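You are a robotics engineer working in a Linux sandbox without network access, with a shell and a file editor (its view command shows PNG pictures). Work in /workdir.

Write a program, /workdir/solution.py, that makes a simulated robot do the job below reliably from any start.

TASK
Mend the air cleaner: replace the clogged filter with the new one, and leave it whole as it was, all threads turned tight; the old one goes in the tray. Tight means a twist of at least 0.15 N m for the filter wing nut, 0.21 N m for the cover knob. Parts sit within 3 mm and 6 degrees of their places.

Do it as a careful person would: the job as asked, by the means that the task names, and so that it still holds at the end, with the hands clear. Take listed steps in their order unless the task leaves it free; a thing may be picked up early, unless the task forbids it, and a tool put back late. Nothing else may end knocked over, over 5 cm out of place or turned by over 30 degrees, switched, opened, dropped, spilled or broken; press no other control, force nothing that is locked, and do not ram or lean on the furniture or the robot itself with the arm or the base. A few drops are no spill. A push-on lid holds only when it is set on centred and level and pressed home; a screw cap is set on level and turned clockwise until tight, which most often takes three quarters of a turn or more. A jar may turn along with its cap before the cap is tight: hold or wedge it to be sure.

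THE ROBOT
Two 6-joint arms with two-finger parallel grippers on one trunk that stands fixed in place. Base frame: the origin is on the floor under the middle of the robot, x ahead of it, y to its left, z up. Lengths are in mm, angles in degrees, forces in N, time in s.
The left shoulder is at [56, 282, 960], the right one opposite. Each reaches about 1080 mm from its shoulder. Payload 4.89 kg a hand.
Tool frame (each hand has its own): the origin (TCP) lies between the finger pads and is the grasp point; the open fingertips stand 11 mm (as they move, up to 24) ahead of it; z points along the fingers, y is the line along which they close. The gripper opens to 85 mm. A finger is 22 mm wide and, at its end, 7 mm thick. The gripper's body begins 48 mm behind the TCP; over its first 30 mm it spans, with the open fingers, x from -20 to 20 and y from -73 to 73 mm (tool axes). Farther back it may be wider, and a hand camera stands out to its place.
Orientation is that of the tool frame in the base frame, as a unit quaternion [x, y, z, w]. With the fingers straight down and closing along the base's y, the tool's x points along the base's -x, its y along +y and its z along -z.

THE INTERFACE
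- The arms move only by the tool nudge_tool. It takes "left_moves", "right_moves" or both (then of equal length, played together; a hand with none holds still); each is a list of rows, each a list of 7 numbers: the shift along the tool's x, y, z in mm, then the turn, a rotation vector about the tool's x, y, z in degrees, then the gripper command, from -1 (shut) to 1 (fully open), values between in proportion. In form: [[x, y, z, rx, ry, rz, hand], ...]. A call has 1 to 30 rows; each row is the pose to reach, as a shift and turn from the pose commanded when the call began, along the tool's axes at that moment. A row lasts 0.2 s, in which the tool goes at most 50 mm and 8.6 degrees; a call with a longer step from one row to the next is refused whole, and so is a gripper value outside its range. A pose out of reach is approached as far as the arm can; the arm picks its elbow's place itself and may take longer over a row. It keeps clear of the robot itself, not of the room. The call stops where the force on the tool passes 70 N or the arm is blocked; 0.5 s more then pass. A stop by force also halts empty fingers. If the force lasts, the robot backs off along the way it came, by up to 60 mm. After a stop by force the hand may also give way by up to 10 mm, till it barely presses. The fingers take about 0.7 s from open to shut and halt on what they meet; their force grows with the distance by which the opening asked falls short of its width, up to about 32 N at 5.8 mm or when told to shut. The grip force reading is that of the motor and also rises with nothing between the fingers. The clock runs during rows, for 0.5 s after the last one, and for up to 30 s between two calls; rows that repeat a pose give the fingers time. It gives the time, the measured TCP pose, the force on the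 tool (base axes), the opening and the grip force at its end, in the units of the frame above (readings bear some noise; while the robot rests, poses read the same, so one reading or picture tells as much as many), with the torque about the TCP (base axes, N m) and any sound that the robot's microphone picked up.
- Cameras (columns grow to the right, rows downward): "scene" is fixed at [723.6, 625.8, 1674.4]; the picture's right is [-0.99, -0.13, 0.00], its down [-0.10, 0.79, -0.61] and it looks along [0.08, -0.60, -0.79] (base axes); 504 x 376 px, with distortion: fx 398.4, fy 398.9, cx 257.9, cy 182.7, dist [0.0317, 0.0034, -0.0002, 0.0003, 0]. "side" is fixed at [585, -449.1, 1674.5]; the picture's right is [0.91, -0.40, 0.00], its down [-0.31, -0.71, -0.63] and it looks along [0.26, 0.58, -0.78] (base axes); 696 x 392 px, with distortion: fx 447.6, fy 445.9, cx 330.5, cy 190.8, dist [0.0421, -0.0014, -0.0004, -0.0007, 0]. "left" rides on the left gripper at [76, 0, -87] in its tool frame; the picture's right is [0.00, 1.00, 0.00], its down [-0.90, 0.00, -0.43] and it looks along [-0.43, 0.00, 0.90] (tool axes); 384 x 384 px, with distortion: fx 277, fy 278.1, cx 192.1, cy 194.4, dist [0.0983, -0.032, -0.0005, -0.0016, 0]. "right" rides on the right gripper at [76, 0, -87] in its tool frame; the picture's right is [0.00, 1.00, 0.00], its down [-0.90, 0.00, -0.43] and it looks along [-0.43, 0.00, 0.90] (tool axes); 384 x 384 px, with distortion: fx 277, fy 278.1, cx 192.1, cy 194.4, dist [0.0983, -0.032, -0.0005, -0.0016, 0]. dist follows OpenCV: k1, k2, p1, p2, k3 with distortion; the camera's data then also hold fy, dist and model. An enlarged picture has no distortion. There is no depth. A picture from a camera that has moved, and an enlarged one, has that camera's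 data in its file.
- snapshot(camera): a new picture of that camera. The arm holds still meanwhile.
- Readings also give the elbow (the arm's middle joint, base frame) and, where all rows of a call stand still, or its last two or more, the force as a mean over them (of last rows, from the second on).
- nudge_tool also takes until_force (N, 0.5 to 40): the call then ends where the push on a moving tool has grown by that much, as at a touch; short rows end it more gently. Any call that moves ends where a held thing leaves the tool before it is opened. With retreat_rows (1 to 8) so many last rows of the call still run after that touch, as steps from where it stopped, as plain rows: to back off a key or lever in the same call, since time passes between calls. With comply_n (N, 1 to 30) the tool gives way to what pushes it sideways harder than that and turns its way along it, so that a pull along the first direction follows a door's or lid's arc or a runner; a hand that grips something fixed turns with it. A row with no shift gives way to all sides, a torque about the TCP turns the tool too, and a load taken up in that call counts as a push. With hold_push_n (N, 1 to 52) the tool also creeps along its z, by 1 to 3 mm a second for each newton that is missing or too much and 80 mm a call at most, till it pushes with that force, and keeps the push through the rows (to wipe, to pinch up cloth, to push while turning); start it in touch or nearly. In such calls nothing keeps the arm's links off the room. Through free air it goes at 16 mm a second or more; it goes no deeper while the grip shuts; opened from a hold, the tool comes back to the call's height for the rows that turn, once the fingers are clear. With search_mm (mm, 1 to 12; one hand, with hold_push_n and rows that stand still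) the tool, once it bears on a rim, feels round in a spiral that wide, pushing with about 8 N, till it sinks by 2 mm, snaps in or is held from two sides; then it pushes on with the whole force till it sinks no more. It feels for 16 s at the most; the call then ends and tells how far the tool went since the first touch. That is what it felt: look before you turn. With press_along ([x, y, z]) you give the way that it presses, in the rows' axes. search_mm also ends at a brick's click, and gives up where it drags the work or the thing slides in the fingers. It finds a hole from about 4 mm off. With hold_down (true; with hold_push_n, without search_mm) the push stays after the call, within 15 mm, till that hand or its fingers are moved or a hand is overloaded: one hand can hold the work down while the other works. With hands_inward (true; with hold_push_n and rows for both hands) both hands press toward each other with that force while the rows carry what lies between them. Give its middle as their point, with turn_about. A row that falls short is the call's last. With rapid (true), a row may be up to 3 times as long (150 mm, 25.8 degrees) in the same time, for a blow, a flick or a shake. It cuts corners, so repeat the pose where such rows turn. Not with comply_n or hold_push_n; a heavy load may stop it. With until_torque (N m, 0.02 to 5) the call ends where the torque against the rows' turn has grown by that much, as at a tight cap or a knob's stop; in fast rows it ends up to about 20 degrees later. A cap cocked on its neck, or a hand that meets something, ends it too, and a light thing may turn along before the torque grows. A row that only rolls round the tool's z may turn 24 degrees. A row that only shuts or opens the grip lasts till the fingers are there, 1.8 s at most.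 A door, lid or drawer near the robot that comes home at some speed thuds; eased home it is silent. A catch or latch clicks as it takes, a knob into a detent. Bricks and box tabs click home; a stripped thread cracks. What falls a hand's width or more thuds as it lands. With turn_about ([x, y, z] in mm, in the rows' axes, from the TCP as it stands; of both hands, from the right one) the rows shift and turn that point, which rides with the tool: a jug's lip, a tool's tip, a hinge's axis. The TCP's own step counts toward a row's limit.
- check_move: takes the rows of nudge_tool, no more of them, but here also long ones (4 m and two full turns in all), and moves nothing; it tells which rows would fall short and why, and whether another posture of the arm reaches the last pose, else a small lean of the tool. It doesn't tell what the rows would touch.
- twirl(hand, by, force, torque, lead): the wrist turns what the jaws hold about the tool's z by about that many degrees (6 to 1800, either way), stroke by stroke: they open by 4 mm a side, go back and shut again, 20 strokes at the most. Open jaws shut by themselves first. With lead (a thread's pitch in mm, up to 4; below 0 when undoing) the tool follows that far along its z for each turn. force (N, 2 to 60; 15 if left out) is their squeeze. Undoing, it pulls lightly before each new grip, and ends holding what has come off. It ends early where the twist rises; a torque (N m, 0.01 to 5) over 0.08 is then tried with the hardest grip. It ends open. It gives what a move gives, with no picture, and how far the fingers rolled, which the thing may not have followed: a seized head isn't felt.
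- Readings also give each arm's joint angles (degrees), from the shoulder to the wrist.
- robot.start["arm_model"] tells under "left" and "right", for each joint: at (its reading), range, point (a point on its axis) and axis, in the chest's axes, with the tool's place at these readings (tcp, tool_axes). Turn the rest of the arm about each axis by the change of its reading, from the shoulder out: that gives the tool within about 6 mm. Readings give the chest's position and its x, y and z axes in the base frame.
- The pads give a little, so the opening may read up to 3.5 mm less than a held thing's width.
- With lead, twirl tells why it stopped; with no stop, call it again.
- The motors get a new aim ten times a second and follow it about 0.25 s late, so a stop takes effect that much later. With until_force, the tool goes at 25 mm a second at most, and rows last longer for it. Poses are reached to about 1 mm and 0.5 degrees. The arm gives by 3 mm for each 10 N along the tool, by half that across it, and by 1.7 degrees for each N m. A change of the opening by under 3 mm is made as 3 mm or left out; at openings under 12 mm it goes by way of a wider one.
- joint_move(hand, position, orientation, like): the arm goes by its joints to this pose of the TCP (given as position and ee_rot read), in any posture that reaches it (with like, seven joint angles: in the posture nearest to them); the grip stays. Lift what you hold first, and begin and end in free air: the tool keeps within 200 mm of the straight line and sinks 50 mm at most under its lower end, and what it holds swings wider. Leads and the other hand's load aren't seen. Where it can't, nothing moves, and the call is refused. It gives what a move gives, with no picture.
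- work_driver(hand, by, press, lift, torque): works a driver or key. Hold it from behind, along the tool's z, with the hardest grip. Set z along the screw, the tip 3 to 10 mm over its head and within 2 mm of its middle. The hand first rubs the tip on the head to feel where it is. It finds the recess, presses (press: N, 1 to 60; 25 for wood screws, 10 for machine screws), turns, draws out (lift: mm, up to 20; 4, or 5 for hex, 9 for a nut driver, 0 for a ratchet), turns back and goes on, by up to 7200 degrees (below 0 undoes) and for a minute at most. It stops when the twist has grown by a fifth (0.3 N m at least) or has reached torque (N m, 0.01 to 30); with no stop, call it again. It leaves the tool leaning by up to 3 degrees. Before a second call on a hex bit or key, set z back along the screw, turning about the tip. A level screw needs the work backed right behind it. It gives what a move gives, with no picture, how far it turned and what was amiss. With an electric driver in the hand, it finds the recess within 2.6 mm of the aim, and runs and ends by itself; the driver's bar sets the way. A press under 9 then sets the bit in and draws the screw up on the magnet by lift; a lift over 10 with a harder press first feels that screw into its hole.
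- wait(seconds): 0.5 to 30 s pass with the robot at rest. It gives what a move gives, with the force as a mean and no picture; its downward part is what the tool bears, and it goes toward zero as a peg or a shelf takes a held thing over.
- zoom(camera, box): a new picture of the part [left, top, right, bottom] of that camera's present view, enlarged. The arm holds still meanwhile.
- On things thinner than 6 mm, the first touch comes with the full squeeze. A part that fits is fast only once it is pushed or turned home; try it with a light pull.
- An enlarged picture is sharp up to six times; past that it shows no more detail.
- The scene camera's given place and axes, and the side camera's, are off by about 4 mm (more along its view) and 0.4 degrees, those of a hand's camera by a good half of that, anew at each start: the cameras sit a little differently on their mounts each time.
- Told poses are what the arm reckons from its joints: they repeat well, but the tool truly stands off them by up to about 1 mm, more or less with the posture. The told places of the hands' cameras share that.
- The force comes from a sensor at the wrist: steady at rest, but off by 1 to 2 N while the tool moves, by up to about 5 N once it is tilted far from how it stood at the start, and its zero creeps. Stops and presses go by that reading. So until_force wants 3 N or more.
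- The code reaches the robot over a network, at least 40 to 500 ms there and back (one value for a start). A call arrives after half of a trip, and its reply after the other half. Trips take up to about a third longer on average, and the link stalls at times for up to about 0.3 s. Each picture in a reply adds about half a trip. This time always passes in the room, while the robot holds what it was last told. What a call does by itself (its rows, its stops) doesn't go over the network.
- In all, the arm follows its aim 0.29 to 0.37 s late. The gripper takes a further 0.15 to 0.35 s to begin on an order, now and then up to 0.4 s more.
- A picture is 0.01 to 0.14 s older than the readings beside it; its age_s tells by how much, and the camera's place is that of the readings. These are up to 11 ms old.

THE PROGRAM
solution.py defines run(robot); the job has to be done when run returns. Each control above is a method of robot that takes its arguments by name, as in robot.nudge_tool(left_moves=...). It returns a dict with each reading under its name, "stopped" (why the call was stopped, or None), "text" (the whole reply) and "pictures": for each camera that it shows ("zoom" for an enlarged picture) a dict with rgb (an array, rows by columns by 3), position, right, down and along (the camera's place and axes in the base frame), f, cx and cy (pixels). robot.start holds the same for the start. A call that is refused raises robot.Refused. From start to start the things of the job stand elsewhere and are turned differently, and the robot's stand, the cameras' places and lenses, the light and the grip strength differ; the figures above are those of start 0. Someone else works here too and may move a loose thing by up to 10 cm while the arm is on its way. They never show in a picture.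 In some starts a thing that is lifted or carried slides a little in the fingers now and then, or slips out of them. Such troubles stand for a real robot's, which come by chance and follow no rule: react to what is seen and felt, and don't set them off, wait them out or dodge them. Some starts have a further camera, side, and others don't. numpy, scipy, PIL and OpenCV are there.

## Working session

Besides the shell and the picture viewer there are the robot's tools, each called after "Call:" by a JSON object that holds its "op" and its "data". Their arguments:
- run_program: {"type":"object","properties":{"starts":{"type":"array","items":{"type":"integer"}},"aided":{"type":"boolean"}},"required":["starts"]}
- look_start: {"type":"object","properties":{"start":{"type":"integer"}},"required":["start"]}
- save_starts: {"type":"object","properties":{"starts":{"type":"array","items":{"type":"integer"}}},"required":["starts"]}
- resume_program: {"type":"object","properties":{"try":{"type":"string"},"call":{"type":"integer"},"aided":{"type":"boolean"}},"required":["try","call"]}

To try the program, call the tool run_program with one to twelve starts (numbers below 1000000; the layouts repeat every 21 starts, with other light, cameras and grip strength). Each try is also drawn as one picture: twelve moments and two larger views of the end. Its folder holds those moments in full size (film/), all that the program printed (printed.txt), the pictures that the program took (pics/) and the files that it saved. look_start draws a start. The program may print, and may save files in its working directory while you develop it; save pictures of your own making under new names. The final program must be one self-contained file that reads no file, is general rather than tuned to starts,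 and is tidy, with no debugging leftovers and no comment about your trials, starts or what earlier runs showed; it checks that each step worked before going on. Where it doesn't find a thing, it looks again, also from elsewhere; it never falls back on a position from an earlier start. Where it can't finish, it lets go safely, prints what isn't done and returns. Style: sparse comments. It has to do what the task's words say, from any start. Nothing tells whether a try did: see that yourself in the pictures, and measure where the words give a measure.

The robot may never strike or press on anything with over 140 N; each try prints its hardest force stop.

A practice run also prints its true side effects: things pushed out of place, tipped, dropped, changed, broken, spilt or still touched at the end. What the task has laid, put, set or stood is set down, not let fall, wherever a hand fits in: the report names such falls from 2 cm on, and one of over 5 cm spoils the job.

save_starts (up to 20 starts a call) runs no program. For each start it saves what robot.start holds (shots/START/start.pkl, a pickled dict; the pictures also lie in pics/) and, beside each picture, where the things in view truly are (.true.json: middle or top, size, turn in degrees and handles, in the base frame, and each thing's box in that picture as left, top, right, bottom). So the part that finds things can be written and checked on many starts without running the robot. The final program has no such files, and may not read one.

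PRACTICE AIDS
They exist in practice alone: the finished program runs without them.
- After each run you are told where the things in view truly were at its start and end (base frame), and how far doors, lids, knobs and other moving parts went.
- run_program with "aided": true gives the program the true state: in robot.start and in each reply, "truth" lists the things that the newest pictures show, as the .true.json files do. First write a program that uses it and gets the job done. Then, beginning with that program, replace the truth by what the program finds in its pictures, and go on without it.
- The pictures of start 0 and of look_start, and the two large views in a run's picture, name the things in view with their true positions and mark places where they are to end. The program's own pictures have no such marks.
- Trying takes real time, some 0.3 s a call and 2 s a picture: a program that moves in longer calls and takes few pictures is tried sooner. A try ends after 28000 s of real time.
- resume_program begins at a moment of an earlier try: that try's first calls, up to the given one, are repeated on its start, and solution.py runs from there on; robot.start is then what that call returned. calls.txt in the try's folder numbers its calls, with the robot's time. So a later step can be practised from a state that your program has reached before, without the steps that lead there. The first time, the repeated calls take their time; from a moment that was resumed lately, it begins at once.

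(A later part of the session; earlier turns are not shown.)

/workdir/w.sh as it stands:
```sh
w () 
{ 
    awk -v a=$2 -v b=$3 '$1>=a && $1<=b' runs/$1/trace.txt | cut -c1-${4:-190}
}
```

Call:
{"op": "run_program", "data": {"starts": [0,2,3,5,6,7,11,13], "aided": true}}

```text
start 0: the program ran to its end; ended at 1110 s after 496 calls; force stops 0; side effects: none; picture: runs/033_start0/film.png
truly, at the start (base frame, mm): new filter middle [664.0, 53.0, 765.0], turned -56.0 degrees; air cleaner cover middle [820.0, 150.0, 893.0], turned -90.0 degrees; cover knob middle [820.0, 150.0, 943.0], turned -90.0 degrees; scrap pan top [799.0, -69.0, 744.0], turned 74.0 degrees
truly, at the end (base frame, mm): new filter middle [820.0, 150.0, 883.0], turned -55.0 degrees; air cleaner cover middle [821.0, 150.0, 893.0], turned -91.0 degrees; filter wing nut middle [820.0, 150.0, 917.0], turned 48.0 degrees; cover knob middle [820.0, 150.0, 943.0], turned -172.0 degrees; clogged filter middle [798.0, -70.0, 769.0], turned -89.0 degrees; scrap pan top [799.0, -69.0, 744.0], turned 74.0 degrees
465 Trying again: the wing nut slipped out of the fingers.
499 Trying again: the wing nut slipped out of the fingers.
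536 Trying again: the hand met something beside the wing nut.
676 Trying again: the wing nut slipped out of the fingers.
1100 The air cleaner is whole again, with the new filter; the clogged one is in the tray.
cpu 27

start 2: the program ran to its end; ended at 1026 s after 527 calls; force stops 0; side effects: none; picture: runs/033_start2/film.png
truly, at the start (base frame, mm): new filter middle [847.0, -95.0, 765.0], turned 7.0 degrees; air cleaner cover middle [820.0, -150.0, 893.0], turned -90.0 degrees; cover knob middle [820.0, -150.0, 943.0], turned -90.0 degrees; scrap pan top [802.0, -274.0, 744.0], turned 116.0 degrees
truly, at the end (base frame, mm): new filter middle [820.0, -150.0, 883.0], turned 79.0 degrees; air cleaner cover middle [820.0, -151.0, 893.0], turned -91.0 degrees; cover knob middle [820.0, -150.0, 943.0], turned 11.0 degrees; clogged filter middle [802.0, -275.0, 769.0], turned -90.0 degrees; scrap pan top [802.0, -274.0, 744.0], turned 116.0 degrees
504 Trying again: the wing nut slipped out of the fingers.
649 Trying again: the wing nut isn't where it was.
1019 The air cleaner is whole again, with the new filter; the clogged one is in the tray.
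cpu 141

start 3: the program ran to its end; ended at 1030 s after 595 calls; force stops 0; side effects: air knob on the floor; picture: runs/033_start3/film.png
truly, at the start (base frame, mm): new filter middle [764.0, 85.0, 765.0], turned -9.0 degrees; air cleaner cover middle [820.0, 250.0, 893.0], turned -90.0 degrees; cover knob middle [820.0, 250.0, 943.0], turned -90.0 degrees; scrap pan top [860.0, -60.0, 744.0], turned -90.0 degrees
truly, at the end (base frame, mm): air cleaner cover middle [820.0, 250.0, 893.0], turned -96.0 degrees; clogged filter middle [860.0, -64.0, 769.0], turned -81.0 degrees; scrap pan top [860.0, -60.0, 744.0], turned -90.0 degrees
167 Trying again: the knob isn't where it was.
526 Trying again: the wing nut slipped out of the fingers.
569 Trying again: the wing nut slipped out of the fingers.
876 searched knob
929 searched knob
935 Trying again: the knob slipped out of the fingers.
1018 Stopped: the knob can't be found. Not done: fit the knob, check the tray once more.
cpu 107

start 5: the program ran to its end; ended at 989 s after 523 calls; force stops 1, the hardest at 70 N; side effects: air cover on the floor; picture: runs/033_start5/film.png
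truly, at the start (base frame, mm): new filter middle [800.0, 95.0, 765.0], turned 165.0 degrees; air cleaner cover middle [820.0, 200.0, 893.0], turned -90.0 degrees; cover knob middle [820.0, 200.0, 943.0], turned -90.0 degrees; scrap pan top [860.0, -110.0, 744.0], turned -90.0 degrees
truly, at the end (base frame, mm): new filter middle [820.0, 199.0, 883.0], turned 156.0 degrees; air cleaner cover middle [835.0, 2844.0, 29.0], turned 103.0 degrees; filter wing nut middle [820.0, 200.0, 917.0], turned 140.0 degrees; cover knob middle [751.0, 420.0, 749.0], turned 45.0 degrees; clogged filter middle [862.0, -110.0, 769.0], turned -72.0 degrees; scrap pan top [860.0, -110.0, 744.0], turned -90.0 degrees
455 Trying again: the clogged filter isn't where it was.
493 Trying again: the clogged filter slipped out of the fingers.
602 Trying again: the wing nut slipped out of the fingers.
641 Trying again: the hand met something beside the wing nut.
649 Trying again: the arm was stopped on its way.
887 Trying again: the cover slipped out of the fingers.
977 Stopped: the cover can't be found. Not done: fit the cover, fit the knob, check the tray once more.
cpu 82

start 6: the program ran to its end; ended at 961 s after 532 calls; force stops 0; side effects: none; picture: runs/033_start6/film.png
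truly, at the start (base frame, mm): new filter middle [753.0, -22.0, 765.0], turned -36.0 degrees; air cleaner cover middle [820.0, 100.0, 893.0], turned -90.0 degrees; cover knob middle [820.0, 100.0, 943.0], turned -90.0 degrees; scrap pan top [860.0, -210.0, 744.0], turned -90.0 degrees
truly, at the end (base frame, mm): new filter middle [821.0, 100.0, 883.0], turned -37.0 degrees; air cleaner cover middle [820.0, 100.0, 893.0], turned -90.0 degrees; filter wing nut middle [820.0, 100.0, 917.0], turned 138.0 degrees; cover knob middle [820.0, 100.0, 943.0], turned 7.0 degrees; clogged filter middle [858.0, -210.0, 769.0], turned -90.0 degrees; scrap pan top [860.0, -210.0, 744.0], turned -90.0 degrees
482 Trying again: the wing nut slipped out of the fingers.
558 Trying again: the wing nut isn't where it was.
953 The air cleaner is whole again, with the new filter; the clogged one is in the tray.
cpu 85

start 7: the program ran to its end; ended at 943 s after 463 calls; force stops 0; side effects: none; picture: runs/033_start7/film.png
truly, at the start (base frame, mm): new filter middle [838.0, -19.0, 765.0], turned 30.0 degrees; air cleaner cover middle [820.0, 150.0, 893.0], turned -90.0 degrees; cover knob middle [820.0, 150.0, 943.0], turned -90.0 degrees; scrap pan top [860.0, -160.0, 744.0], turned -90.0 degrees
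truly, at the end (base frame, mm): new filter middle [820.0, 149.0, 883.0], turned 30.0 degrees; air cleaner cover middle [820.0, 149.0, 893.0], turned -90.0 degrees; filter wing nut middle [820.0, 150.0, 917.0], turned 51.0 degrees; cover knob middle [820.0, 150.0, 943.0], turned 10.0 degrees; clogged filter middle [861.0, -164.0, 769.0], turned -89.0 degrees; scrap pan top [860.0, -160.0, 744.0], turned -90.0 degrees
539 Trying again: the wing nut slipped out of the fingers.
934 The air cleaner is whole again, with the new filter; the clogged one is in the tray.
cpu 28

start 11: the program ran to its end; ended at 1221 s after 560 calls; force stops 0; side effects: none; picture: runs/033_start11/film.png
truly, at the start (base frame, mm): new filter middle [802.0, 2.0, 765.0], turned 4.0 degrees; air cleaner cover middle [820.0, 50.0, 893.0], turned -90.0 degrees; cover knob middle [820.0, 50.0, 943.0], turned -90.0 degrees; scrap pan top [676.0, -172.0, 744.0], turned -176.0 degrees
truly, at the end (base frame, mm): new filter middle [820.0, 50.0, 883.0], turned -43.0 degrees; air cleaner cover middle [798.0, 369.0, 781.0], turned -83.0 degrees; filter wing nut middle [842.0, 349.0, 749.0], turned -24.0 degrees; cover knob middle [750.0, 269.0, 749.0], turned 46.0 degrees; clogged filter middle [676.0, -172.0, 769.0], turned -90.0 degrees; scrap pan top [676.0, -172.0, 744.0], turned -176.0 degrees
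484 Trying again: the wing nut slipped out of the fingers.
568 Trying again: the wing nut isn't where it was.
595 Trying again: the wing nut isn't where it was.
617 Trying again: the wing nut isn't where it was.
654 Trying again: the wing nut isn't where it was.
677 Trying again: the wing nut isn't where it was.
699 Trying again: the wing nut isn't where it was.
725 Trying again: the wing nut isn't where it was.
740 Trying again: the wing nut isn't where it was.
827 Trying again: the wing nut isn't where it was.
853 Trying again: the wing nut isn't where it was.
924 Trying again: the wing nut isn't where it was.
1064 Trying again: the wing nut isn't where it was.
1204 Stopped: the wing nut can't be found. Not done: fit the wing nut, fit the cover, fit the knob, check the tray once more.
cpu 523

start 13: the program ran to its end; ended at 837 s after 476 calls; force stops 0; side effects: none; picture: runs/033_start13/film.png
truly, at the start (base frame, mm): new filter middle [743.0, 32.0, 765.0], turned 56.0 degrees; air cleaner cover middle [820.0, 150.0, 893.0], turned -90.0 degrees; cover knob middle [820.0, 150.0, 943.0], turned -90.0 degrees; scrap pan top [766.0, -136.0, 744.0], turned -110.0 degrees
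truly, at the end (base frame, mm): new filter middle [821.0, 150.0, 883.0], turned 55.0 degrees; air cleaner cover middle [820.0, 150.0, 893.0], turned -85.0 degrees; filter wing nut middle [820.0, 150.0, 917.0], turned -42.0 degrees; cover knob middle [820.0, 150.0, 943.0], turned 12.0 degrees; clogged filter middle [757.0, -135.0, 769.0], turned -91.0 degrees; scrap pan top [766.0, -136.0, 744.0], turned -110.0 degrees
458 Trying again: the wing nut slipped out of the fingers.
830 The air cleaner is whole again, with the new filter; the clogged one is in the tray.
cpu 26
```

```bash
cd /workdir; . w.sh; w 033_start3 820 940 230 | cut -c1-230 | head -90
```

```text
 821.2     play l 1 [ 820.5  250.3 1024.1    0.     0. ] at [ 820.1  250.9 1024.1] 0 w 57.5 Fz -0.4 Mz 0.01 [0.3 0.3]  
 822.1     play l 1 [ 820.8  250.  1024.1    0.     0. ] at [ 820.1  250.8 1024. ] 0 w 57.5 Fz -0.3 Mz 0.02 [0.4 0.3]  
 823.1     play l 1 [ 821.   249.7 1024.2    0.     0. ] at [ 820.6  249.9 1023.5] 0 w 57.5 Fz -0.3 Mz 0.01 [0.4 0.2]  
 824.0     play l 1 [ 820.9  250.  1024.6    0.     0. ] at [ 820.6  249.8 1024.8] 0 w 57.5 Fz -0.3 Mz 0.01 [0.1 0.3]  
 830.2     play l 27 [820.5 250.3 918.1   0.    0. ] at [820.2 250.2 921.9] 0 w 57.5 Fz 1.3 Mz 0.02 [0.2 0.1] {'until_force': 4} stopped in row 27 (left hand): the force on the tool changed
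 831.8     play l 1 [820.2 250.2 921.9  -0.1   0.1] at [820.3 250.3 921.9] 0 w 82.5 Fz 0.9 Mz 0.01 [-0.2  0.1]  
 831.8 > spot_on_stud cover
 833.5     play l 5 [819.9 250.9 995.8   0.    0. ] at [819.6 250.8 996.1] 0 w 82.5 Fz -0.1 Mz -0.01 [0. 0.]  
 833.5   inspect#57 left cover [820.4 251.4 892.9] yaw 2 tilt 1 moved [0.8 0.7 0.1] q 0.64 true [820.0, 250.0, 893.0] yaw -96.0 tilt 0
 833.5 > pick knob left
 833.5   PLAN knob tilt 0 left [790.3 475.3 765.    0.    0. ] 52
 835.0     play l 2 [811.8 310.3 996.1  -0.1   0.1] at [811.4 310.2 995.8] 0 w 82.5 Fz 0.5 Mz 0.01 [0.  0.1]  
 836.5     play l 1 [811.8 310.3 996.1  -0.1   0.1] at [811.3 310.1 995.6] 0 w 52.5 Fz 0.3 Mz 0.01 [0.1 0.2]  
 839.0     play l 8 [790.3 475.3 798.2   0.    0. ] at [789.2 475.4 797.6] 0 w 52.5 Fz 0.5 Mz 0.01 [-0.2  0.4]  
 839.0   inspect#58 left knob [790.6 475.1 748.8] yaw -3 tilt 0 moved [ 0.3 -0.2 -0. ] q 0.68 true [792.0, 474.0, 749.0] yaw -43.0 tilt 180
 839.0   PLAN knob tilt 0 left [790.6 475.1 765.    0.    0. ] 52
 840.2     play l 1 [790.3 475.3 798.2   0.    0. ] at [789.3 474.9 797.8] 0 w 52.5 Fz 0.4 Mz 0.01 [-0.2  0.3]  
 841.1     play l 1 [790.6 475.1 798.2   0.    0. ] at [790.2 475.4 798.6] 0 w 52.5 Fz 0.0 Mz 0.01 [-0.1  0.2]  
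 843.2     play l 1 [790.6 475.1 765.    0.    0. ] at [790.3 475.2 765.4] 0 w 52.5 Fz 0.9 Mz 0.03 [0.1 0.2] {'until_force': 5} 
 843.2   inspect#59 left knob [789.3 475.  748.8] yaw -2 tilt 0 moved [-1.2 -0.2  0. ] q 0.69 true [792.0, 474.0, 749.0] yaw -43.0 tilt 180
 845.0     play l 1 [790.6 475.1 765.    0.    0. ] at [790.4 475.1 765.8] 0 w 31.5 Fz 3.0 Mz 0.02 [-0.5  0.3]  
 846.3     play l 3 [790.6 475.1 798.2   0.    0. ] at [790.7 475.6 798.5] 0 w 31.5 Fz -0.2 Mz 0.01 [0.2 0.5]  
 846.3 > mount knob
 850.1     play l 15 [812.1 310.4 991.8   0.    0. ] at [812.4 308.7 991. ] 0 w 31.5 Fz -0.1 Mz 0.0 [-0.1  0.4]  
 851.7     play l 4 [819.8 250.9 991.8   0.    0. ] at [819.9 249.4 990.9] 0 w 31.5 Fz 0.2 Mz 0.01 [-0.2  0.6]  
 851.7   hold#60 True [-0.7  0.5 27.9] tilt 3.3 [820.  249.9 972. ] true [822.0, 250.0, 975.0] yaw -43.0 tilt 178
 852.9     play l 1 [819.2 250.3 981.7   0.    0. ] at [819.1 250.7 981.3] 0 w 31.5 Fz 0.6 Mz 0.01 [-0.2  0.1]  
 853.8     play l 1 [819.3 250.1 982.    0.    0. ] at [819.1 250.7 981.3] 0 w 31.5 Fz 0.4 Mz 0.01 [-0.3  0.4]  
 854.7     play l 1 [819.4 249.9 982.2   0.    0. ] at [819.  250.7 982.5] 0 w 31.5 Fz 0.3 Mz 0.01 [0. 0.]  
 855.6     play l 1 [819.5 249.7 981.8   0.    0. ] at [819.7 249.8 981.2] 0 w 31.5 Fz 0.6 Mz 0.01 [0.2 0.1]  
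 857.3     play l 5 [819.2 250.3 963.7   0.    0. ] at [819.9 249.6 971.4] 0 w 31.5 Fz 1.4 Mz 0.0 [-0.2  0.5] {'until_force': 4} stopped in row 5 (left hand): the force on the tool changed 
 858.5     play l 2 [819.2 250.3 963.7   0.    0. ] at [819.7 249.8 971.4] 0 w 31.5 Fz 1.6 Mz 0.02 [-0.3 -0.1] {'until_force': 9} stopped in row 2 (left hand): the force on the tool changed 
 875.9     play l 2 [819.7 249.8 971.4   0.2   0.3] at [819.  249.9 971.3] 0 w 31.5 Fz 8.4 Mz 0.0 [-1.9 -2.5] {'hold_push_n': 8, 'search_mm': 4} 
 875.9        103.8, 86.8, 90.2, -19.9] | right_elbow: [-58.0, -370.1, 1364.8] | left joints allow a turn about the tool's z of: [170.0, -170.0] | the left tool went since the first touch: [-0.4, -0.1, 0.0] | chest position: [-0.1
 875.9   hold#61 False [-0.8  0.8 27.4] tilt 4.5 [819.2 250.8 952.9] true [821.0, 250.0, 955.0] yaw -43.0 tilt 178
 877.5     play l 3 [819.  249.9 993.2   0.    0. ] at [818.7 250.8 988.7] 0 w 31.5 Fz -0.4 Mz 0.0 [0.3 0.4]  
 877.5 > free_spot left [749.9 470.9 739.8] left
 877.5 > set_down left [750.  490.  739.8]
 878.5     play l 1 [818.7 250.8 989.8   0.    0. ] at [819.3 250.7 989.8] 0 w 31.5 Fz -0.1 Mz 0.0 [-0.1  0.4]  
 880.1     play l 4 [802.4 308.5 989.8   0.    0. ] at [802.8 308.4 990.3] 0 w 31.5 Fz 0.9 Mz 0.0 [-0.2 -0.1]  
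 884.0     play l 16 [751.2 489.2 789.3   0.   -4.3] at [750.5 489.6 790. ] 0 w 31.5 Fz 0.4 Mz 0.01 [-0.2 -0.1]  
 886.7     play l 12 [751.2 489.2 755.3   0.   -4.3] at [750.6 489.3 766.8] 0 w 31.5 Fz 1.0 Mz 0.01 [-0.2  0. ] {'until_force': 4} stopped in row 11 (left hand): the force on the tool changed
 888.3     play l 1 [750.6 489.3 766.8  -0.   -4.2] at [750.5 489.6 766.8] 0 w 52.5 Fz 0.5 Mz 0.02 [0.2 0.1]  
 890.4     play l 3 [753.3 489.3 803.2  -0.   -4.2] at [752.8 489.5 802.3] 0 w 52.5 Fz -0.1 Mz 0.0 [-0.3  0.2] {'until_force': 15} 
 890.4   inspect#62 left knob [750.7 498.8 748.8] yaw 1 tilt 0 moved [1.3 8.5 0. ] q 0.68 true [752.0, 498.0, 749.0] yaw -44.0 tilt 180
 890.4 > pick knob left
 890.4   PLAN knob tilt 0 left [750.7 498.8 765.    0.    0. ] 52
 891.8     play l 1 [752.8 489.5 802.3   0.   -4.5] at [752.8 489.5 802.2] 0 w 52.5 Fz 0.0 Mz 0.01 [-0.2  0. ]  
 892.9     play l 1 [750.7 498.8 798.2   0.    0. ] at [751.3 499.  799.4] 0 w 52.0 Fz 0.4 Mz 0.01 [0.  0.2]  
 892.9   inspect#63 left knob [750.1 498.9 748.8] yaw 0 tilt 0 moved [-0.7  0.   0. ] q 0.68 true [752.0, 498.0, 749.0] yaw -44.0 tilt 180
 892.9   PLAN knob tilt 0 left [750.1 498.9 765.    0.    0. ] 52
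 894.2     play l 1 [750.7 498.8 798.2   0.    0. ] at [751.1 499.1 799.3] 0 w 52.0 Fz 0.4 Mz 0.0 [-0.2  0.4]  
 895.1     play l 1 [750.1 498.9 798.2   0.    0. ] at [750.2 498.7 798.4] 0 w 52.0 Fz 0.6 Mz 0.0 [0.2 0.2]  
 897.1     play l 1 [750.1 498.9 765.    0.    0. ] at [750.4 498.4 764.6] 0 w 52.0 Fz 0.6 Mz 0.01 [0.1 0.2] {'until_force': 5} 
 897.1   inspect#64 left knob [749.5 499.  748.8] yaw 0 tilt 0 moved [-0.6  0.1 -0. ] q 0.69 true [752.0, 498.0, 749.0] yaw -44.0 tilt 180
 899.5     play l 1 [750.1 498.9 765.    0.    0. ] at [750.4 498.4 764.9] 0 w 32.0 Fz 0.8 Mz -0.01 [0.1 0.2]  
 900.9     play l 3 [750.1 498.9 798.2   0.    0. ] at [750.  498.6 798. ] 0 w 32.0 Fz -0.1 Mz 0.0 [-0.1 -0.2]  
 900.9 > mount knob
 904.9     play l 16 [803.9 308.6 990.9   0.    0. ] at [804.  309.2 990.7] 0 w 32.0 Fz -0.1 Mz -0.01 [0.1 0.5]  
 906.4     play l 4 [820.3 250.9 990.9   0.    0. ] at [821.2 251.8 990.1] 0 w 32.0 Fz 0.4 Mz 0.02 [-0.1  0.8]  
 906.4   hold#65 True [-0.   0.  26.2] tilt 3.5 [820.6 251.8 972.9] true [823.0, 251.0, 975.0] yaw -44.0 tilt 179
 907.6     play l 1 [819.9 250.9 980.    0.    0. ] at [819.5 250.9 980.9] 0 w 32.0 Fz 0.8 Mz 0.03 [-0.1 -0.1]  
 908.5     play l 1 [820.1 250.8 979.4   0.    0. ] at [819.9 250.9 979.8] 0 w 32.0 Fz 0.8 Mz 0.01 [ 0.3 -0.1]  
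 910.1     play l 5 [819.9 250.9 962.    0.    0. ] at [819.8 250.8 970.6] 0 w 32.0 Fz 1.8 Mz 0.02 [ 0.  -0.1] {'until_force': 4} stopped in row 5 (left hand): the force on the tool changed 
 911.5     play l 3 [819.9 250.9 962.    0.    0. ] at [819.7 250.8 970.6] 0 w 32.0 Fz 1.2 Mz 0.03 [0.  0.5] {'until_force': 9} stopped in row 3 (left hand): the force on the tool changed 
 928.8     play l 2 [819.7 250.8 970.6   0.    0.3] at [819.1 250.8 970.5] 0 w 32.0 Fz 8.2 Mz 0.01 [-1.9 -1.8] {'hold_push_n': 8, 'search_mm': 4} 
 928.8        103.9, 86.8, 90.2, -19.9] | right_elbow: [-58.0, -370.1, 1365.0] | left joints allow a turn about the tool's z of: [170.0, -170.0] | the left tool went since the first touch: [-0.7, -0.1, 0.0] | chest position: [-0.1
 928.8   hold#66 False [-0.1  0.4 26.8] tilt 4.2 [818.7 251.1 952.7] true [821.0, 251.0, 955.0] yaw -44.0 tilt 179
 930.5     play l 3 [819.1 250.8 992.6   0.    0. ] at [820.1 252.7 987.7] 0 w 32.0 Fz 0.0 Mz 0.01 [-0.3  0.1]  
 930.5 > free_spot left [749.9 470.9 739.8] left
 930.5 > set_down left [720.  460.  739.8]
 931.6     play l 1 [820.1 252.7 989.8   0.2   0. ] at [819.9 252.5 990.1] 0 w 32.0 Fz -0.1 Mz -0.01 [-0.2  0.4]  
 933.1     play l 4 [794.1 306.8 989.8   0.2   0. ] at [794.2 306.4 990.5] 0 w 32.0 Fz 0.2 Mz 0.01 [ 0.1 -0.3]  
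 934.8 PRINT Trying again: the knob slipped out of the fingers.
 934.8 > relocate knob
 936.1     play l 1 [766.7 362.8 916.    0.2   0. ] at [766.7 362.9 916.1] 0 w 14.0 Fz 0.7 Mz 0.02 [-0.1  0.1]  
 937.4     play l 3 [766.7 362.8 956.    0.2   0. ] at [766.5 363.1 956.5] 0 w 14.0 Fz -0.2 Mz 0.01 [-0.1  0.3]  
 939.4     play l 1 [766.7 362.8 956.    0.2   0. ] at [766.6 363.1 956.3] 0 w 70.0 Fz -0.1 Mz 0.01 [-0.2  0.3]  
```

```bash
cd /workdir; . w.sh; w 033_start5 596 660 210 | head -60; echo ....; w 033_start5 870 893 210 | head -30
```

```text
 596.8     play l 1 [859.3 408.4 788.2  89.3   0. ] at [859.4 408.9 788.2] 89 w 30.0 Fz 0.6 Mz 0.02 [0.2 0. ]  
 596.8 DROP wing nut [859.4 408.8 770.8] cover [860.  459.4 781.2]
 600.3     play l 4 [859.3 408.4 918.2  89.3   0. ] at [859.2 408.8 917.7] 89 w 30.0 Fz -0.3 Mz 0.01 [ 0.3 -0.1]  
 601.8 PRINT Trying again: the wing nut slipped out of the fingers.
 601.8 > relocate wing nut
 603.5     play l 1 [859.3 408.4 918.2  89.3   0. ] at [859.3 408.9 917.8] 89 w 13.9 Fz 0.3 Mz 0.01 [ 0.  -0.1]  
 605.0     play l 3 [859.3 408.4 958.2  89.3   0. ] at [859.8 408.8 958.1] 89 w 13.9 Fz -0.8 Mz 0.0 [0.5 0.1]  
 606.7     play l 1 [859.3 408.4 958.2  89.3   0. ] at [859.8 408.8 957.9] 89 w 70.3 Fz -1.3 Mz 0.01 [0.2 0.2]  
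 609.0 > find wing nut
 609.0   snap#45 left
 609.0   inspect#46 left wing nut [859.  409.2 749.3] yaw 89 tilt 0 moved [-0.8  0.   0. ] q 0.86 true [859.0, 409.0, 749.0] yaw 89.0 tilt 0
 609.0 > pick wing nut left
 609.0   PLAN wing nut tilt 0 left [859.  409.2 766.2  89.4   0. ] 50
 623.4     play l 1 [859.8 408.8 957.9  89.2  -0. ] at [859.8 408.8 958. ] 89 w 50.5 Fz -0.6 Mz 0.0 [0.3 0.3]  
 626.2     play l 9 [859.  409.2 799.2  89.4   0. ] at [859.5 409.1 799.5] 89 w 50.5 Fz 0.7 Mz 0.01 [-0.7 -0.3]  
 626.2   inspect#47 left wing nut [858.9 409.4 749.3] yaw 89 tilt 0 moved [-0.1  0.3 -0. ] q 0.84 true [859.0, 409.0, 749.0] yaw 89.0 tilt 0
 626.2   PLAN wing nut tilt 0 left [ 858.1  406.5  768.2 -105.6  -15. ] 50
 629.2     play l 2 [857.1 401.7 855.2  89.2   0. ] at [856.4 402.  854.4] 90 w 50.5 Fz -0.4 Mz 0.0 [0.3 0.4]  
 632.0     play l 10 [ 857.1  401.7  855.2 -105.6    0. ] at [856.1 401.5 855.3] -105 w 50.5 Fz -0.3 Mz -0.01 [-0.1 -0.3]  
 633.4     play l 2 [ 854.7  394.2  855.2 -105.6  -15. ] at [854.2 394.4 855.3] -105 w 50.5 Fz -0.2 Mz -0.01 [0.  0.1]  
 635.8     play l 3 [ 854.7  394.2  815.5 -105.6  -15. ] at [853.9 394.2 815.3] -105 w 50.5 Fz 1.1 Mz -0.03 [-0.4  0.5] {'until_force': 10} 
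 635.8   inspect#48 left wing nut [859.2 410.  749.3] yaw 89 tilt 0 moved [0.3 0.6 0. ] q 0.73 true [859.0, 409.0, 749.0] yaw 89.0 tilt 0
 635.8   PLAN wing nut tilt 0 left [ 858.4  407.   768.2 -106.1  -15. ] 50
 638.6     play l 1 [ 854.9  394.8  815.5 -106.1  -15. ] at [854.6 395.1 815.6] -106 w 50.5 Fz 0.6 Mz -0.02 [-0.3 -0.2]  
 639.9     play l 2 [ 858.4  407.   768.2 -106.1  -15. ] at [855.  395.5 813.7] -106 w 50.5 Fz -0.3 Mz -0.01 [0.3 0.5] {'until_force': 5} stopped in row 1 (left hand): the force on the tool changed 
 641.0     play l 1 [ 854.9  394.8  815.5 -106.1  -15. ] at [854.6 394.9 814.9] -106 w 50.5 Fz 0.2 Mz 0.01 [-1.3  1.6]  
 641.0 PRINT Trying again: the hand met something beside the wing nut.
 641.0 > pick wing nut left
 641.0   PLAN wing nut tilt 0 left [858.4 407.  768.2  73.9  15. ] 50
 643.1     play l 3 [ 854.7  394.9  855.2 -106.2    0. ] at [855.6 394.9 855.7] -106 w 50.5 Fz -0.1 Mz -0.01 [-0.4  0.2]  
 645.9     play l 9 [854.7 394.9 855.2  73.9   0. ] at [855.9 394.4 856.1] 74 w 50.5 Fz 0.2 Mz 0.0 [ 0.  -0.3]  
 647.3     play l 2 [854.9 394.8 855.2  73.9  15. ] at [855.5 394.5 855.7] 74 w 50.5 Fz 0.3 Mz -0.02 [-0.1  0.3]  
 649.1     play l 3 [854.9 394.8 815.5  73.9  15. ] at [855.1 394.4 817. ] 74 w 50.5 Fz 0.7 Mz 0.0 [0.2 0.6]  stopped in row 3 (left hand): the force on the tool passed i
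 649.1 PRINT Trying again: the arm was stopped on its way.
 649.1 > pick wing nut left
 649.1   PLAN wing nut tilt 0 left [ 857.6  404.2  768.5 -106.1  -30. ] 50
 650.5     play l 1 [855.1 394.4 825.2  74.2  15.1] at [854.7 394.5 825.3] 74 w 50.5 Fz -0.1 Mz -0.03 [-0.1  0.2]  
 652.6     play l 6 [669.9 383.3 826.3  74.2   0. ] at [670.1 382.8 825.8] 74 w 50.5 Fz 0.1 Mz -0.01 [0.  0.3]  
 655.3     play l 9 [ 669.9  383.3  826.3 -106.1    0. ] at [670.1 382.7 826.6] -106 w 50.5 Fz -0.3 Mz -0.01 [0.6 0. ]  
 658.2     play l 6 [ 848.3  372.2  826.3 -106.1  -30. ] at [848.6 373.1 826.4] -106 w 50.5 Fz 0.7 Mz -0.06 [-0.4  0. ]  
 658.2   inspect#49 left wing nut [859.3 409.9 749.3] yaw 90 tilt 0 moved [ 0.1 -0.1 -0. ] q 0.81 true [859.0, 409.0, 749.0] yaw 89.0 tilt 0
 658.2   PLAN wing nut tilt 0 left [ 857.7  404.1  768.5 -105.4  -30. ] 50
....
 871.5     play l 9 [860.  459.4 862.6   0.    0. ] at [860.7 459.  861.9] 0 w 81.8 Fz 0.3 Mz -0.01 [0.  0.1]  
 871.5   inspect#56 left cover [860.2 459.4 781.2] yaw 2 tilt 0 moved [ 0.2 -0.   0. ] q 0.9 true [860.0, 459.0, 781.0] yaw -96.0 tilt 0
 871.5   PLAN cover tilt 0 left [860.1 459.3 810.6   0.    0. ] 82
 873.1     play l 1 [860.1 459.3 862.6   0.    0. ] at [860.6 459.1 862. ] 0 w 81.8 Fz 0.1 Mz -0.02 [-0.1 -0.4]  
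 876.1     play l 2 [860.1 459.3 810.6   0.    0. ] at [860.5 459.2 809.8] 0 w 81.8 Fz 0.4 Mz 0.0 [-0.4  0.3] {'until_force': 5} 
 876.1   inspect#57 left cover [860.4 459.5 781.2] yaw 1 tilt 0 moved [ 0.2  0.1 -0. ] q 0.87 true [860.0, 459.0, 781.0] yaw -96.0 tilt 0
 878.9     play l 1 [860.1 459.3 810.6   0.    0. ] at [860.5 459.3 810.2] 0 w 57.8 Fz 2.7 Mz 0.0 [-0.8  0.2]  
 880.8     play l 5 [860.1 459.3 862.6   0.    0. ] at [860.  459.3 861.7] 0 w 56.8 Fz -0.9 Mz -0.02 [0.2 0.1]  
 880.8 > mount cover
 885.0     play l 15 [ 829.4  259.4 1036.2    0.     0. ] at [ 829.7  259.7 1036.6] 0 w 56.8 Fz -0.7 Mz -0.01 [0.  0.1]  
 887.2 PRINT Trying again: the cover slipped out of the fingers.
 887.2 > relocate cover
 888.8     play l 1 [ 820.6  200.1 1036.9   -0.     0.2] at [ 820.7  200.4 1036.9] 0 w 13.9 Fz 0.1 Mz 0.0 [-0.3  0.4]  
 890.3     play l 3 [ 820.4  200.1 1076.9   -0.     0.2] at [ 820.4  200.3 1076.2] 0 w 13.9 Fz -0.3 Mz -0.02 [-0.1  0.7]  
 892.4     play l 1 [ 820.4  200.1 1076.9   -0.     0.2] at [ 820.4  200.3 1076.3] 0 w 71.0 Fz 0.1 Mz -0.02 [-0.2  0.7]  
```

```bash
cd /workdir; . w.sh; w 033_start3 140 215 230 | cut -c1-230 | head -60; cat lk.py
```

```text
 140.5     play l 1 [819.9 250.9 968.  135.    0. ] at [820.4 249.2 965. ] 135 w 52.5 Fz 0.0 Mz 0.01 [0.1 0.1]  
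 143.8     play l 13 [ 819.9  250.9  965.  -135.     0. ] at [819.8 252.3 968.1] -135 w 52.5 Fz 0.4 Mz -0.01 [0.1 0.1]  
 144.7     play l 1 [ 819.9  250.9  965.  -135.     0. ] at [819.2 250.8 965.4] -135 w 52.5 Fz -0.1 Mz 0.02 [ 0.2 -0.1]  
 145.7     play l 1 [ 820.3  250.9  964.8 -135.     0. ] at [820.3 250.2 965.2] -135 w 52.5 Fz -0.3 Mz 0.0 [ 0.  -0.2]  
 146.6     play l 1 [ 820.1  251.3  964.7 -135.     0. ] at [819.9 251.1 965.3] -135 w 52.5 Fz -0.1 Mz 0.01 [-0.3  0.1]  
 148.5     play l 1 [ 819.9  250.9  965.  -135.     0. ] at [820.8 250.7 964.9] -135 w 31.5 Fz 0.6 Mz 0.04 [ 1.2 -0.9]  
 151.8     play l 13 [819.9 250.9 965.8 135.    0. ] at [820.5 249.4 965.2] 135 w 31.5 Fz 0.3 Mz 0.0 [ 2.1 -4.8]  
 152.9     play l 2 [819.9 250.9 968.8 135.    0. ] at [820.5 249.8 967.1] 135 w 31.5 Fz -1.8 Mz 0.01 [ 1.8 -4.2]  
 154.5     play l 1 [819.9 250.9 989.  135.    0. ] at [820.1 251.1 989. ] 135 w 31.5 Fz -0.4 Mz 0.0 [-0.1  0. ] {'until_force': 15} 
 154.5 > free_spot left [749.9 470.9 739.8] left
 154.5 > set_down left [760.  450.  739.8]
 156.2     play l 4 [802.7 308.5 989.  135.2   0.3] at [802.5 309.1 988.4] 135 w 31.5 Fz -0.5 Mz 0.01 [ 0.1 -0.3]  
 160.3     play l 17 [760.  450.  787.1   0.    0. ] at [760.2 449.4 786. ] 0 w 31.5 Fz 0.0 Mz 0.01 [ 0.  -0.2]  
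 163.2     play l 12 [760.  450.  753.1   0.    0. ] at [760.5 449.1 760.4] 0 w 30.8 Fz 0.9 Mz 0.0 [ 0.  -0.4] {'until_force': 4} stopped in row 11 (left hand): the force on the tool changed
 164.7     play l 1 [760.5 449.1 760.4   0.1   0.1] at [760.5 449.1 760.5] 0 w 52.0 Fz 0.0 Mz 0.0 [ 0.2 -0.3]  
 166.9     play l 3 [760.4 449.1 798.3   0.1   0.1] at [760.3 449.2 798.7] 0 w 52.0 Fz -0.3 Mz 0.0 [-0.2  0.1] {'until_force': 15} 
 166.9   inspect#16 left knob [759.9 449.5 748.8] yaw 1 tilt 0 moved [-0.6  0.4  0. ] q 0.08 true [755.0, 423.0, 749.0] yaw -44.0 tilt 180
 166.9 PRINT Trying again: the knob isn't where it was.
 166.9 > relocate knob
 169.3 > find knob
 169.3   snap#17 left
 169.3   inspect#18 left knob [753.6 424.6 748.8] yaw 0 tilt 0 moved [0.  0.8 0. ] q 0.63 true [755.0, 423.0, 749.0] yaw -44.0 tilt 180
 169.3 > pick knob left
 169.3   PLAN knob tilt 0 left [753.6 424.6 765.    0.    0. ] 52
 171.0     play l 1 [760.3 449.2 798.7   0.1   0.2] at [760.2 449.3 798.6] 0 w 52.0 Fz -0.1 Mz 0.01 [0.  0.2]  
 171.9     play l 1 [753.6 424.6 798.2   0.    0. ] at [753.1 425.1 798.1] 0 w 52.0 Fz 0.0 Mz 0.0 [0. 0.]  
 171.9   inspect#19 left knob [753.3 424.1 748.8] yaw 1 tilt 0 moved [-0.3 -0.5  0. ] q 0.67 true [755.0, 423.0, 749.0] yaw -44.0 tilt 180
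 171.9   PLAN knob tilt 0 left [753.3 424.1 765.    0.    0. ] 52
 173.1     play l 1 [753.6 424.6 798.2   0.    0. ] at [753.2 425.1 798.2] 0 w 52.0 Fz 0.1 Mz 0.0 [0.2 0. ]  
 174.2     play l 1 [753.3 424.1 798.2   0.    0. ] at [753.5 424.2 798.2] 0 w 52.0 Fz -0.3 Mz 0.01 [0. 0.]  
 176.3     play l 1 [753.3 424.1 765.    0.    0. ] at [753.7 423.8 764.5] 0 w 52.0 Fz 0.3 Mz 0.01 [0.  0.2] {'until_force': 5} 
 176.3   inspect#20 left knob [752.3 423.7 748.8] yaw 1 tilt 0 moved [-0.9 -0.3  0. ] q 0.67 true [755.0, 423.0, 749.0] yaw -44.0 tilt 180
 178.7     play l 1 [753.3 424.1 765.    0.    0. ] at [753.8 423.8 764.7] 0 w 32.0 Fz 0.4 Mz 0.01 [-0.1  0.5]  
 180.1     play l 3 [753.3 424.1 798.2   0.    0. ] at [753.5 424.1 798.2] 0 w 32.0 Fz -0.7 Mz -0.01 [-0.2  0.1]  
 180.1 > free_spot left [749.9 470.9 739.8] left
 180.1 > set_down left [790.  480.  739.8]
 181.7     play l 4 [790.5 480.  786.8   0.    0. ] at [790.4 480.1 786.8] 0 w 32.0 Fz 0.0 Mz 0.01 [-0.4 -0.2]  
 184.3     play l 12 [790.5 480.  752.8   0.    0. ] at [790.5 480.  764.7] 0 w 32.0 Fz 0.9 Mz 0.02 [-0.5 -0.2] {'until_force': 4} stopped in row 10 (left hand): the force on the tool changed
 185.8     play l 1 [790.5 480.  764.7  -0.3   0.1] at [790.5 480.  764.7] 0 w 52.8 Fz 0.0 Mz 0.01 [-0.3 -0.2]  
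 187.9     play l 3 [790.4 480.  798.3  -0.3   0.1] at [790.5 479.8 798.2] 0 w 52.8 Fz -0.4 Mz -0.01 [ 0.  -0.1] {'until_force': 15} 
 187.9   inspect#21 left knob [790.3 475.3 748.8] yaw -1 tilt 0 moved [ 0.2 -4.6  0. ] q 0.67 true [792.0, 474.0, 749.0] yaw -43.0 tilt 180
 187.9 > lift_off cover
 190.5     play l 8 [812.3 310.4 990.8   0.    0. ] at [812.4 310.  989.9] 0 w 52.5 Fz -0.4 Mz 0.0 [0.3 0. ]  
 191.7     play l 2 [819.9 250.9 990.8   0.    0. ] at [821.5 250.4 990.1] 0 w 52.5 Fz -0.1 Mz 0.01 [0.2 0. ]  
 193.2     play l 1 [819.9 250.9 990.8   0.    0. ] at [820.8 250.3 990.6] 0 w 82.5 Fz -0.1 Mz -0.01 [0.1 0. ]  
 196.7     play l 2 [819.9 250.9 922.1   0.    0. ] at [820.5 250.6 921.9] 0 w 82.5 Fz 0.5 Mz 0.01 [0.1 0. ] {'until_force': 6} 
 198.8     play l 1 [819.9 250.9 922.1   0.    0. ] at [820.5 250.6 922.1] 0 w 58.0 Fz 0.2 Mz 0.0 [-0.1 -0.3]  
 204.0     play l 3 [ 819.9  250.9 1034.1    0.     0. ] at [ 819.8  251.2 1034. ] 0 w 58.0 Fz -0.9 Mz -0.01 [ 0.  -0.2] {'until_force': 15} 
 204.0 > free_spot left [799.9 570.9 739.8] left
 204.0 > set_down left [690.  420.  739.8]
 205.6     play l 4 [ 783.2  298.8 1034.     0.2   -0.1] at [ 783.5  298.6 1032.8] 0 w 58.0 Fz -1.0 Mz 0.01 [ 0.5 -0.1]  
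 209.3     play l 15 [689.9 420.  832.2   0.    0. ] at [691.5 419.6 831.1] 0 w 57.5 Fz -0.3 Mz 0.0 [-0.2 -0.4]  
 211.9     play l 12 [689.9 420.  798.2   0.    0. ] at [691.6 419.2 810.4] 0 w 57.5 Fz 0.4 Mz 0.01 [0.2 0.3] {'until_force': 4} stopped in row 10 (left hand): the force on the tool changed
 213.4     play l 1 [691.6 419.2 810.4  -0.3   0.3] at [691.6 419.2 810.4] 0 w 82.8 Fz -0.2 Mz 0.01 [0.1 0.1]  
exec(open('/workdir/dev.py').read())
SH={'knob':KNOB,'cover':COVER,'clogged filter':FILTER,'new filter':FILTER,'wing nut':NUT,'tray':TRAY,'air cleaner':CLEANER}
def load(run): return pickle.load(open(f'/workdir/runs/{run}/log.pkl','rb'))
def vw(e): return View(e['pic'],e['lens'],e['screens'])
def show(e,txt='',over=True):
    v=vw(e)
    if 'pose' in e and over: return draw(v,SH[e['name']],Pose(*e['pose']),txt=txt+f" q{e['q']:.2f}")
    return draw(v,txt=txt)
import sys
if sys.argv[0].endswith('lk.py'):
    import sys
    ims=[]; cache={}
    for a in sys.argv[3:]:
        run,ids=a.split(':'); L=cache.setdefault(run,load(run))
        for i in ids.split(','): ims.append(show(L[int(i.rstrip('r'))],run[4:].replace('start','s')+'#'+i,not i.endswith('r')))
    mont(ims,'/workdir/v/a.png',int(sys.argv[1]),(int(sys.argv[2]),)*2)
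```

```bash
cd /workdir; . w.sh; w 033_start11 480 660 200 | grep -v "    play" | cut -c1-200 | head -50; echo ...;  w 033_start2 500 700 200 | grep -v "    play" | cut -c1-200 | head -40
```

```text
 483.5 PRINT Trying again: the wing nut slipped out of the fingers.
 483.5 > relocate wing nut
 490.4 > find wing nut
 490.4   snap#34 left
 490.4   inspect#35 left wing nut [765.8 285.6 749.3] yaw 13 tilt 75 moved [-8.2 -0.7 -0.5] q 0.32 true [842.0, 349.0, 749.0] yaw -24.0 tilt 0
 490.4   inspect#36 left wing nut [855.1 359.2 748. ] yaw 31 tilt 90 moved [-7.1  7.2  0.7] q 0.28 true [842.0, 349.0, 749.0] yaw -24.0 tilt 0
 490.4   inspect#37 left wing nut [1092.4  291.   748.7] yaw -71 tilt 80 moved [-4.  -1.4 -0.3] q 0.17 true [842.0, 349.0, 749.0] yaw -24.0 tilt 0
 490.4   inspect#38 left wing nut [1038.   500.1  748.1] yaw -68 tilt 91 moved [-0.6 -0.   0.9] q 0.22 true [842.0, 349.0, 749.0] yaw -24.0 tilt 0
 490.4   snap#39 scene
 490.4   inspect#40 scene wing nut [906.9 382.5 747.4] yaw 146 tilt 92 moved [ 4.6  1.  -3.2] q 0.17 true [842.0, 349.0, 749.0] yaw -24.0 tilt 0
 490.4   inspect#41 scene wing nut [923.  491.6 746.2] yaw 114 tilt 121 moved [10.2 -2.3  0.3] q 0.15 true [842.0, 349.0, 749.0] yaw -24.0 tilt 0
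 490.4   inspect#42 scene wing nut [1036.6  491.7  749.1] yaw 102 tilt 131 moved [18.1 -8.9  8. ] q 0.15 true [842.0, 349.0, 749.0] yaw -24.0 tilt 0
 490.4   inspect#43 scene wing nut [1074.6  423.5  747.8] yaw 170 tilt 87 moved [-2.2 -1.6 -0.1] q 0.16 true [842.0, 349.0, 749.0] yaw -24.0 tilt 0
 490.4   snap#44 side
 490.4   inspect#45 side wing nut [ 641.2 -600.4  748. ] yaw -173 tilt 90 moved [-6.  -0.5  0.6] q 0.22 true [842.0, 349.0, 749.0] yaw -24.0 tilt 0
 490.4   inspect#46 side wing nut [ 955.7 -255.1  747.9] yaw -35 tilt 86 moved [-13.3  12.2  -3.6] q 0.2 true [842.0, 349.0, 749.0] yaw -24.0 tilt 0
 530.6   snap#47 left
 530.6   inspect#48 left wing nut [1093.2  289.2  748.8] yaw -61 tilt 80 moved [-0.4 -1.1 -0.3] q 0.21 true [842.0, 349.0, 749.0] yaw -24.0 tilt 0
 530.6   inspect#49 left wing nut [863.5 354.5 747.3] yaw 89 tilt 93 moved [ 7.8 -0.5  0.5] q 0.25 true [842.0, 349.0, 749.0] yaw -24.0 tilt 0
 530.6   inspect#50 left wing nut [920.2 451.1 747. ] yaw 98 tilt 122 moved [-3.5 -4.   1.2] q 0.23 true [842.0, 349.0, 749.0] yaw -24.0 tilt 0
 544.0   snap#51 left
 544.0   inspect#52 left wing nut [1095.4  290.1  748. ] yaw -74 tilt 85 moved [ 0.5 -1.  -0.2] q 0.19 true [842.0, 349.0, 749.0] yaw -24.0 tilt 0
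 544.0   inspect#53 left wing nut [841.7 349.6 748. ] yaw 155 tilt 0 moved [1.  1.2 0. ] q 0.69 true [842.0, 349.0, 749.0] yaw -24.0 tilt 0
 544.0 > pick wing nut left
 544.0   PLAN wing nut tilt 0 left [844.5 348.2 766.9 -24.9 -15. ] 50
 560.4   inspect#54 left wing nut [842.2 349.1 748. ] yaw 155 tilt 0 moved [ 0.5 -0.5  0. ] q 0.66 true [842.0, 349.0, 749.0] yaw -24.0 tilt 0
 560.4   PLAN wing nut tilt 0 left [845.1 347.8 766.9 -24.6 -15. ] 50
 565.5   inspect#55 left wing nut [850.5 349.2 746. ] yaw 63 tilt 118 moved [16.1 -2.9 11.9] q 0.18 true [842.0, 349.0, 749.0] yaw -24.0 tilt 0
 567.8 PRINT Trying again: the wing nut isn't where it was.
 567.8 > relocate wing nut
 570.0 > find wing nut
 570.0   snap#56 left
 570.0   inspect#57 left wing nut [842.2 349.2 748. ] yaw 156 tilt 0 moved [0.  0.9 0. ] q 0.68 true [842.0, 349.0, 749.0] yaw -24.0 tilt 0
 570.0 > pick wing nut left
 570.0   PLAN wing nut tilt 0 left [845.1 347.9 766.9 -24.2 -15. ] 50
 587.1   inspect#58 left wing nut [842.4 349.  748. ] yaw 156 tilt 0 moved [ 0.1 -0.2  0. ] q 0.65 true [842.0, 349.0, 749.0] yaw -24.0 tilt 0
 587.1   PLAN wing nut tilt 0 left [845.2 347.7 766.9 -24.2 -15. ] 50
 592.6   inspect#59 left wing nut [847.8 346.4 746.1] yaw 76 tilt 117 moved [13.2 -5.9 11.8] q 0.21 true [842.0, 349.0, 749.0] yaw -24.0 tilt 0
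 595.0 PRINT Trying again: the wing nut isn't where it was.
 595.0 > relocate wing nut
 597.3 > find wing nut
 597.3   snap#60 left
 597.3   inspect#61 left wing nut [842.2 349.1 748. ] yaw 156 tilt 0 moved [0.2 0.1 0. ] q 0.69 true [842.0, 349.0, 749.0] yaw -24.0 tilt 0
 597.3 > pick wing nut left
 597.3   PLAN wing nut tilt 0 left [845.  347.8 766.9 -24.5 -15. ] 50
 609.1   inspect#62 left wing nut [842.2 348.9 748. ] yaw 156 tilt 0 moved [ 0.  -0.2  0. ] q 0.64 true [842.0, 349.0, 749.0] yaw -24.0 tilt 0
 609.1   PLAN wing nut tilt 0 left [845.  347.6 766.9 -24.3 -15. ] 50
 614.9   inspect#63 left wing nut [847.8 346.3 746.1] yaw 56 tilt 117 moved [13.3 -6.  12. ] q 0.23 true [842.0, 349.0, 749.0] yaw -24.0 tilt 0
 617.4 PRINT Trying again: the wing nut isn't where it was.
 617.4 > relocate wing nut
...
 503.5 PRINT Trying again: the wing nut slipped out of the fingers.
 503.5 > relocate wing nut
 510.0 > find wing nut
 510.0   snap#35 right
 510.0   inspect#36 right wing nut [ 836.  -503.4  749.1] yaw 29 tilt 90 moved [-7.7 -0.7 -0.1] q 0.38 true [828.0, -510.0, 749.0] yaw -54.0 tilt 0
 510.0   inspect#37 right wing nut [ 829.4 -509.6  749.7] yaw 127 tilt 0 moved [1.2 0.4 0. ] q 0.59 true [828.0, -510.0, 749.0] yaw -54.0 tilt 0
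 510.0   inspect#38 right wing nut [ 834.5 -513.5  748.5] yaw -122 tilt 122 moved [-10.9  18.    4.5] q 0.43 true [828.0, -510.0, 749.0] yaw -54.0 tilt 0
 510.0   inspect#39 right wing nut [1007.2 -804.   749.7] yaw 127 tilt 0 moved [-3.8  5.1  0. ] q 0.2 true [828.0, -510.0, 749.0] yaw -54.0 tilt 0
 510.0   snap#40 scene
 510.0   inspect#41 scene wing nut [ 988.8 -766.3  750. ] yaw -150 tilt 91 moved [ -6.8 -11.9  10. ] q 0.36 true [828.0, -510.0, 749.0] yaw -54.0 tilt 0
 510.0   inspect#42 scene wing nut [ 858.7 -277.1  750.9] yaw 33 tilt 91 moved [-4.1  8.6  2. ] q 0.23 true [828.0, -510.0, 749.0] yaw -54.0 tilt 0
 510.0   inspect#43 scene wing nut [ 657.8 -778.2  753.3] yaw -178 tilt 94 moved [-4.7 16.   5. ] q 0.33 true [828.0, -510.0, 749.0] yaw -54.0 tilt 0
 510.0   inspect#44 scene wing nut [ 842.8 -487.5  749.6] yaw -115 tilt 115 moved [4.  7.4 4.5] q 0.26 true [828.0, -510.0, 749.0] yaw -54.0 tilt 0
 510.0   snap#45 side
 510.0   inspect#46 side wing nut [682.6  -6.8 749.1] yaw 137 tilt 90 moved [ 1.2 10.9 -0. ] q 0.18 true [828.0, -510.0, 749.0] yaw -54.0 tilt 0
 510.0   inspect#47 side wing nut [748.9 -81.5 749.1] yaw 23 tilt 90 moved [ 7.5  0.8 -3.4] q 0.21 true [828.0, -510.0, 749.0] yaw -54.0 tilt 0
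 510.0   inspect#48 side wing nut [ 865.5 -357.7  750.9] yaw 157 tilt 76 moved [ 0.5  7.5 -0.4] q 0.27 true [828.0, -510.0, 749.0] yaw -54.0 tilt 0
 510.0   inspect#49 side wing nut [898.9 280.5 749.7] yaw 94 tilt 0 moved [-13.8  -2.9 -12.3] q 0.15 true [828.0, -510.0, 749.0] yaw -54.0 tilt 0
 552.7   snap#50 right
 552.7   inspect#51 right wing nut [ 829.2 -509.6  749.7] yaw 127 tilt 0 moved [ 2.2 -1.  -8.9] q 0.61 true [828.0, -510.0, 749.0] yaw -54.0 tilt 0
 552.7   inspect#52 right wing nut [ 840.8 -505.2  749.1] yaw -156 tilt 89 moved [ -5.5 -11.8  -0.1] q 0.24 true [828.0, -510.0, 749.0] yaw -54.0 tilt 0
 568.2   snap#53 right
 568.2   inspect#54 right wing nut [ 829.5 -509.6  749.7] yaw 127 tilt 0 moved [0.6 0.2 0. ] q 0.59 true [828.0, -510.0, 749.0] yaw -54.0 tilt 0
 568.2   inspect#55 right wing nut [ 834.4 -506.3  750.1] yaw -66 tilt 132 moved [-4.   0.3  7.4] q 0.39 true [828.0, -510.0, 749.0] yaw -54.0 tilt 0
 568.2   inspect#56 right wing nut [ 870.5 -292.3  749.4] yaw 178 tilt 88 moved [  2.3 -13.8  -3.5] q 0.28 true [828.0, -510.0, 749.0] yaw -54.0 tilt 0
 568.2   inspect#57 right wing nut [ 821.7 -497.7  749.7] yaw -1 tilt 0 moved [ 5.4 -2.3 -8.9] q 0.22 true [828.0, -510.0, 749.0] yaw -54.0 tilt 0
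 584.1   snap#58 right
 584.1   inspect#59 right wing nut [1026.4 -344.9  750. ] yaw 114 tilt 91 moved [-12.3   3.1   1.1] q 0.15 true [828.0, -510.0, 749.0] yaw -54.0 tilt 0
 584.1   inspect#60 right wing nut [1030.5 -335.8  749.1] yaw 152 tilt 89 moved [ 3.2 -1.4 -0.1] q 0.17 true [828.0, -510.0, 749.0] yaw -54.0 tilt 0
 584.1   inspect#61 right wing nut [ 828.6 -509.   749.7] yaw 127 tilt 0 moved [1.7 0.2 0. ] q 0.57 true [828.0, -510.0, 749.0] yaw -54.0 tilt 0
 584.1   inspect#62 right wing nut [ 841.4 -505.7  749.1] yaw 92 tilt 89 moved [-3.   4.9  8.8] q 0.25 true [828.0, -510.0, 749.0] yaw -54.0 tilt 0
 602.4   snap#63 right
 602.4   inspect#64 right wing nut [ 778.2 -339.9  749.1] yaw 76 tilt 89 moved [-0.1  2.3 -0.1] q 0.27 
 602.4   inspect#65 right wing nut [ 890.6 -280.9  747.5] yaw 119 tilt 120 moved [-3.1  2.4 -0.3] q 0.23 
 602.4   inspect#66 right wing nut [ 889.8 -290.6  749.3] yaw 25 tilt 113 moved [3.7 0.  0.6] q 0.2 
 602.4   inspect#67 right wing nut [ 736.3 -251.3  749.1] yaw 147 tilt 89 moved [-3.8  2.7 -0.1] q 0.25 
 622.1   snap#68 right
 622.1   inspect#69 right wing nut [1090.  -276.9  749.1] yaw -152 tilt 92 moved [4.6 5.3 0.3] q 0.19 true [828.0, -510.0, 749.0] yaw -54.0 tilt 0
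 622.1   inspect#70 right wing nut [1096.2 -496.   750.2] yaw -90 tilt 82 moved [-3.4 -4.9 -0.2] q 0.15 true [828.0, -510.0, 749.0] yaw -54.0 tilt 0
 622.1   inspect#71 right wing nut [1080.1 -507.   750.5] yaw 108 tilt 80 moved [-1.4 -4.9 -0.2] q 0.18 true [828.0, -510.0, 749.0] yaw -54.0 tilt 0
```

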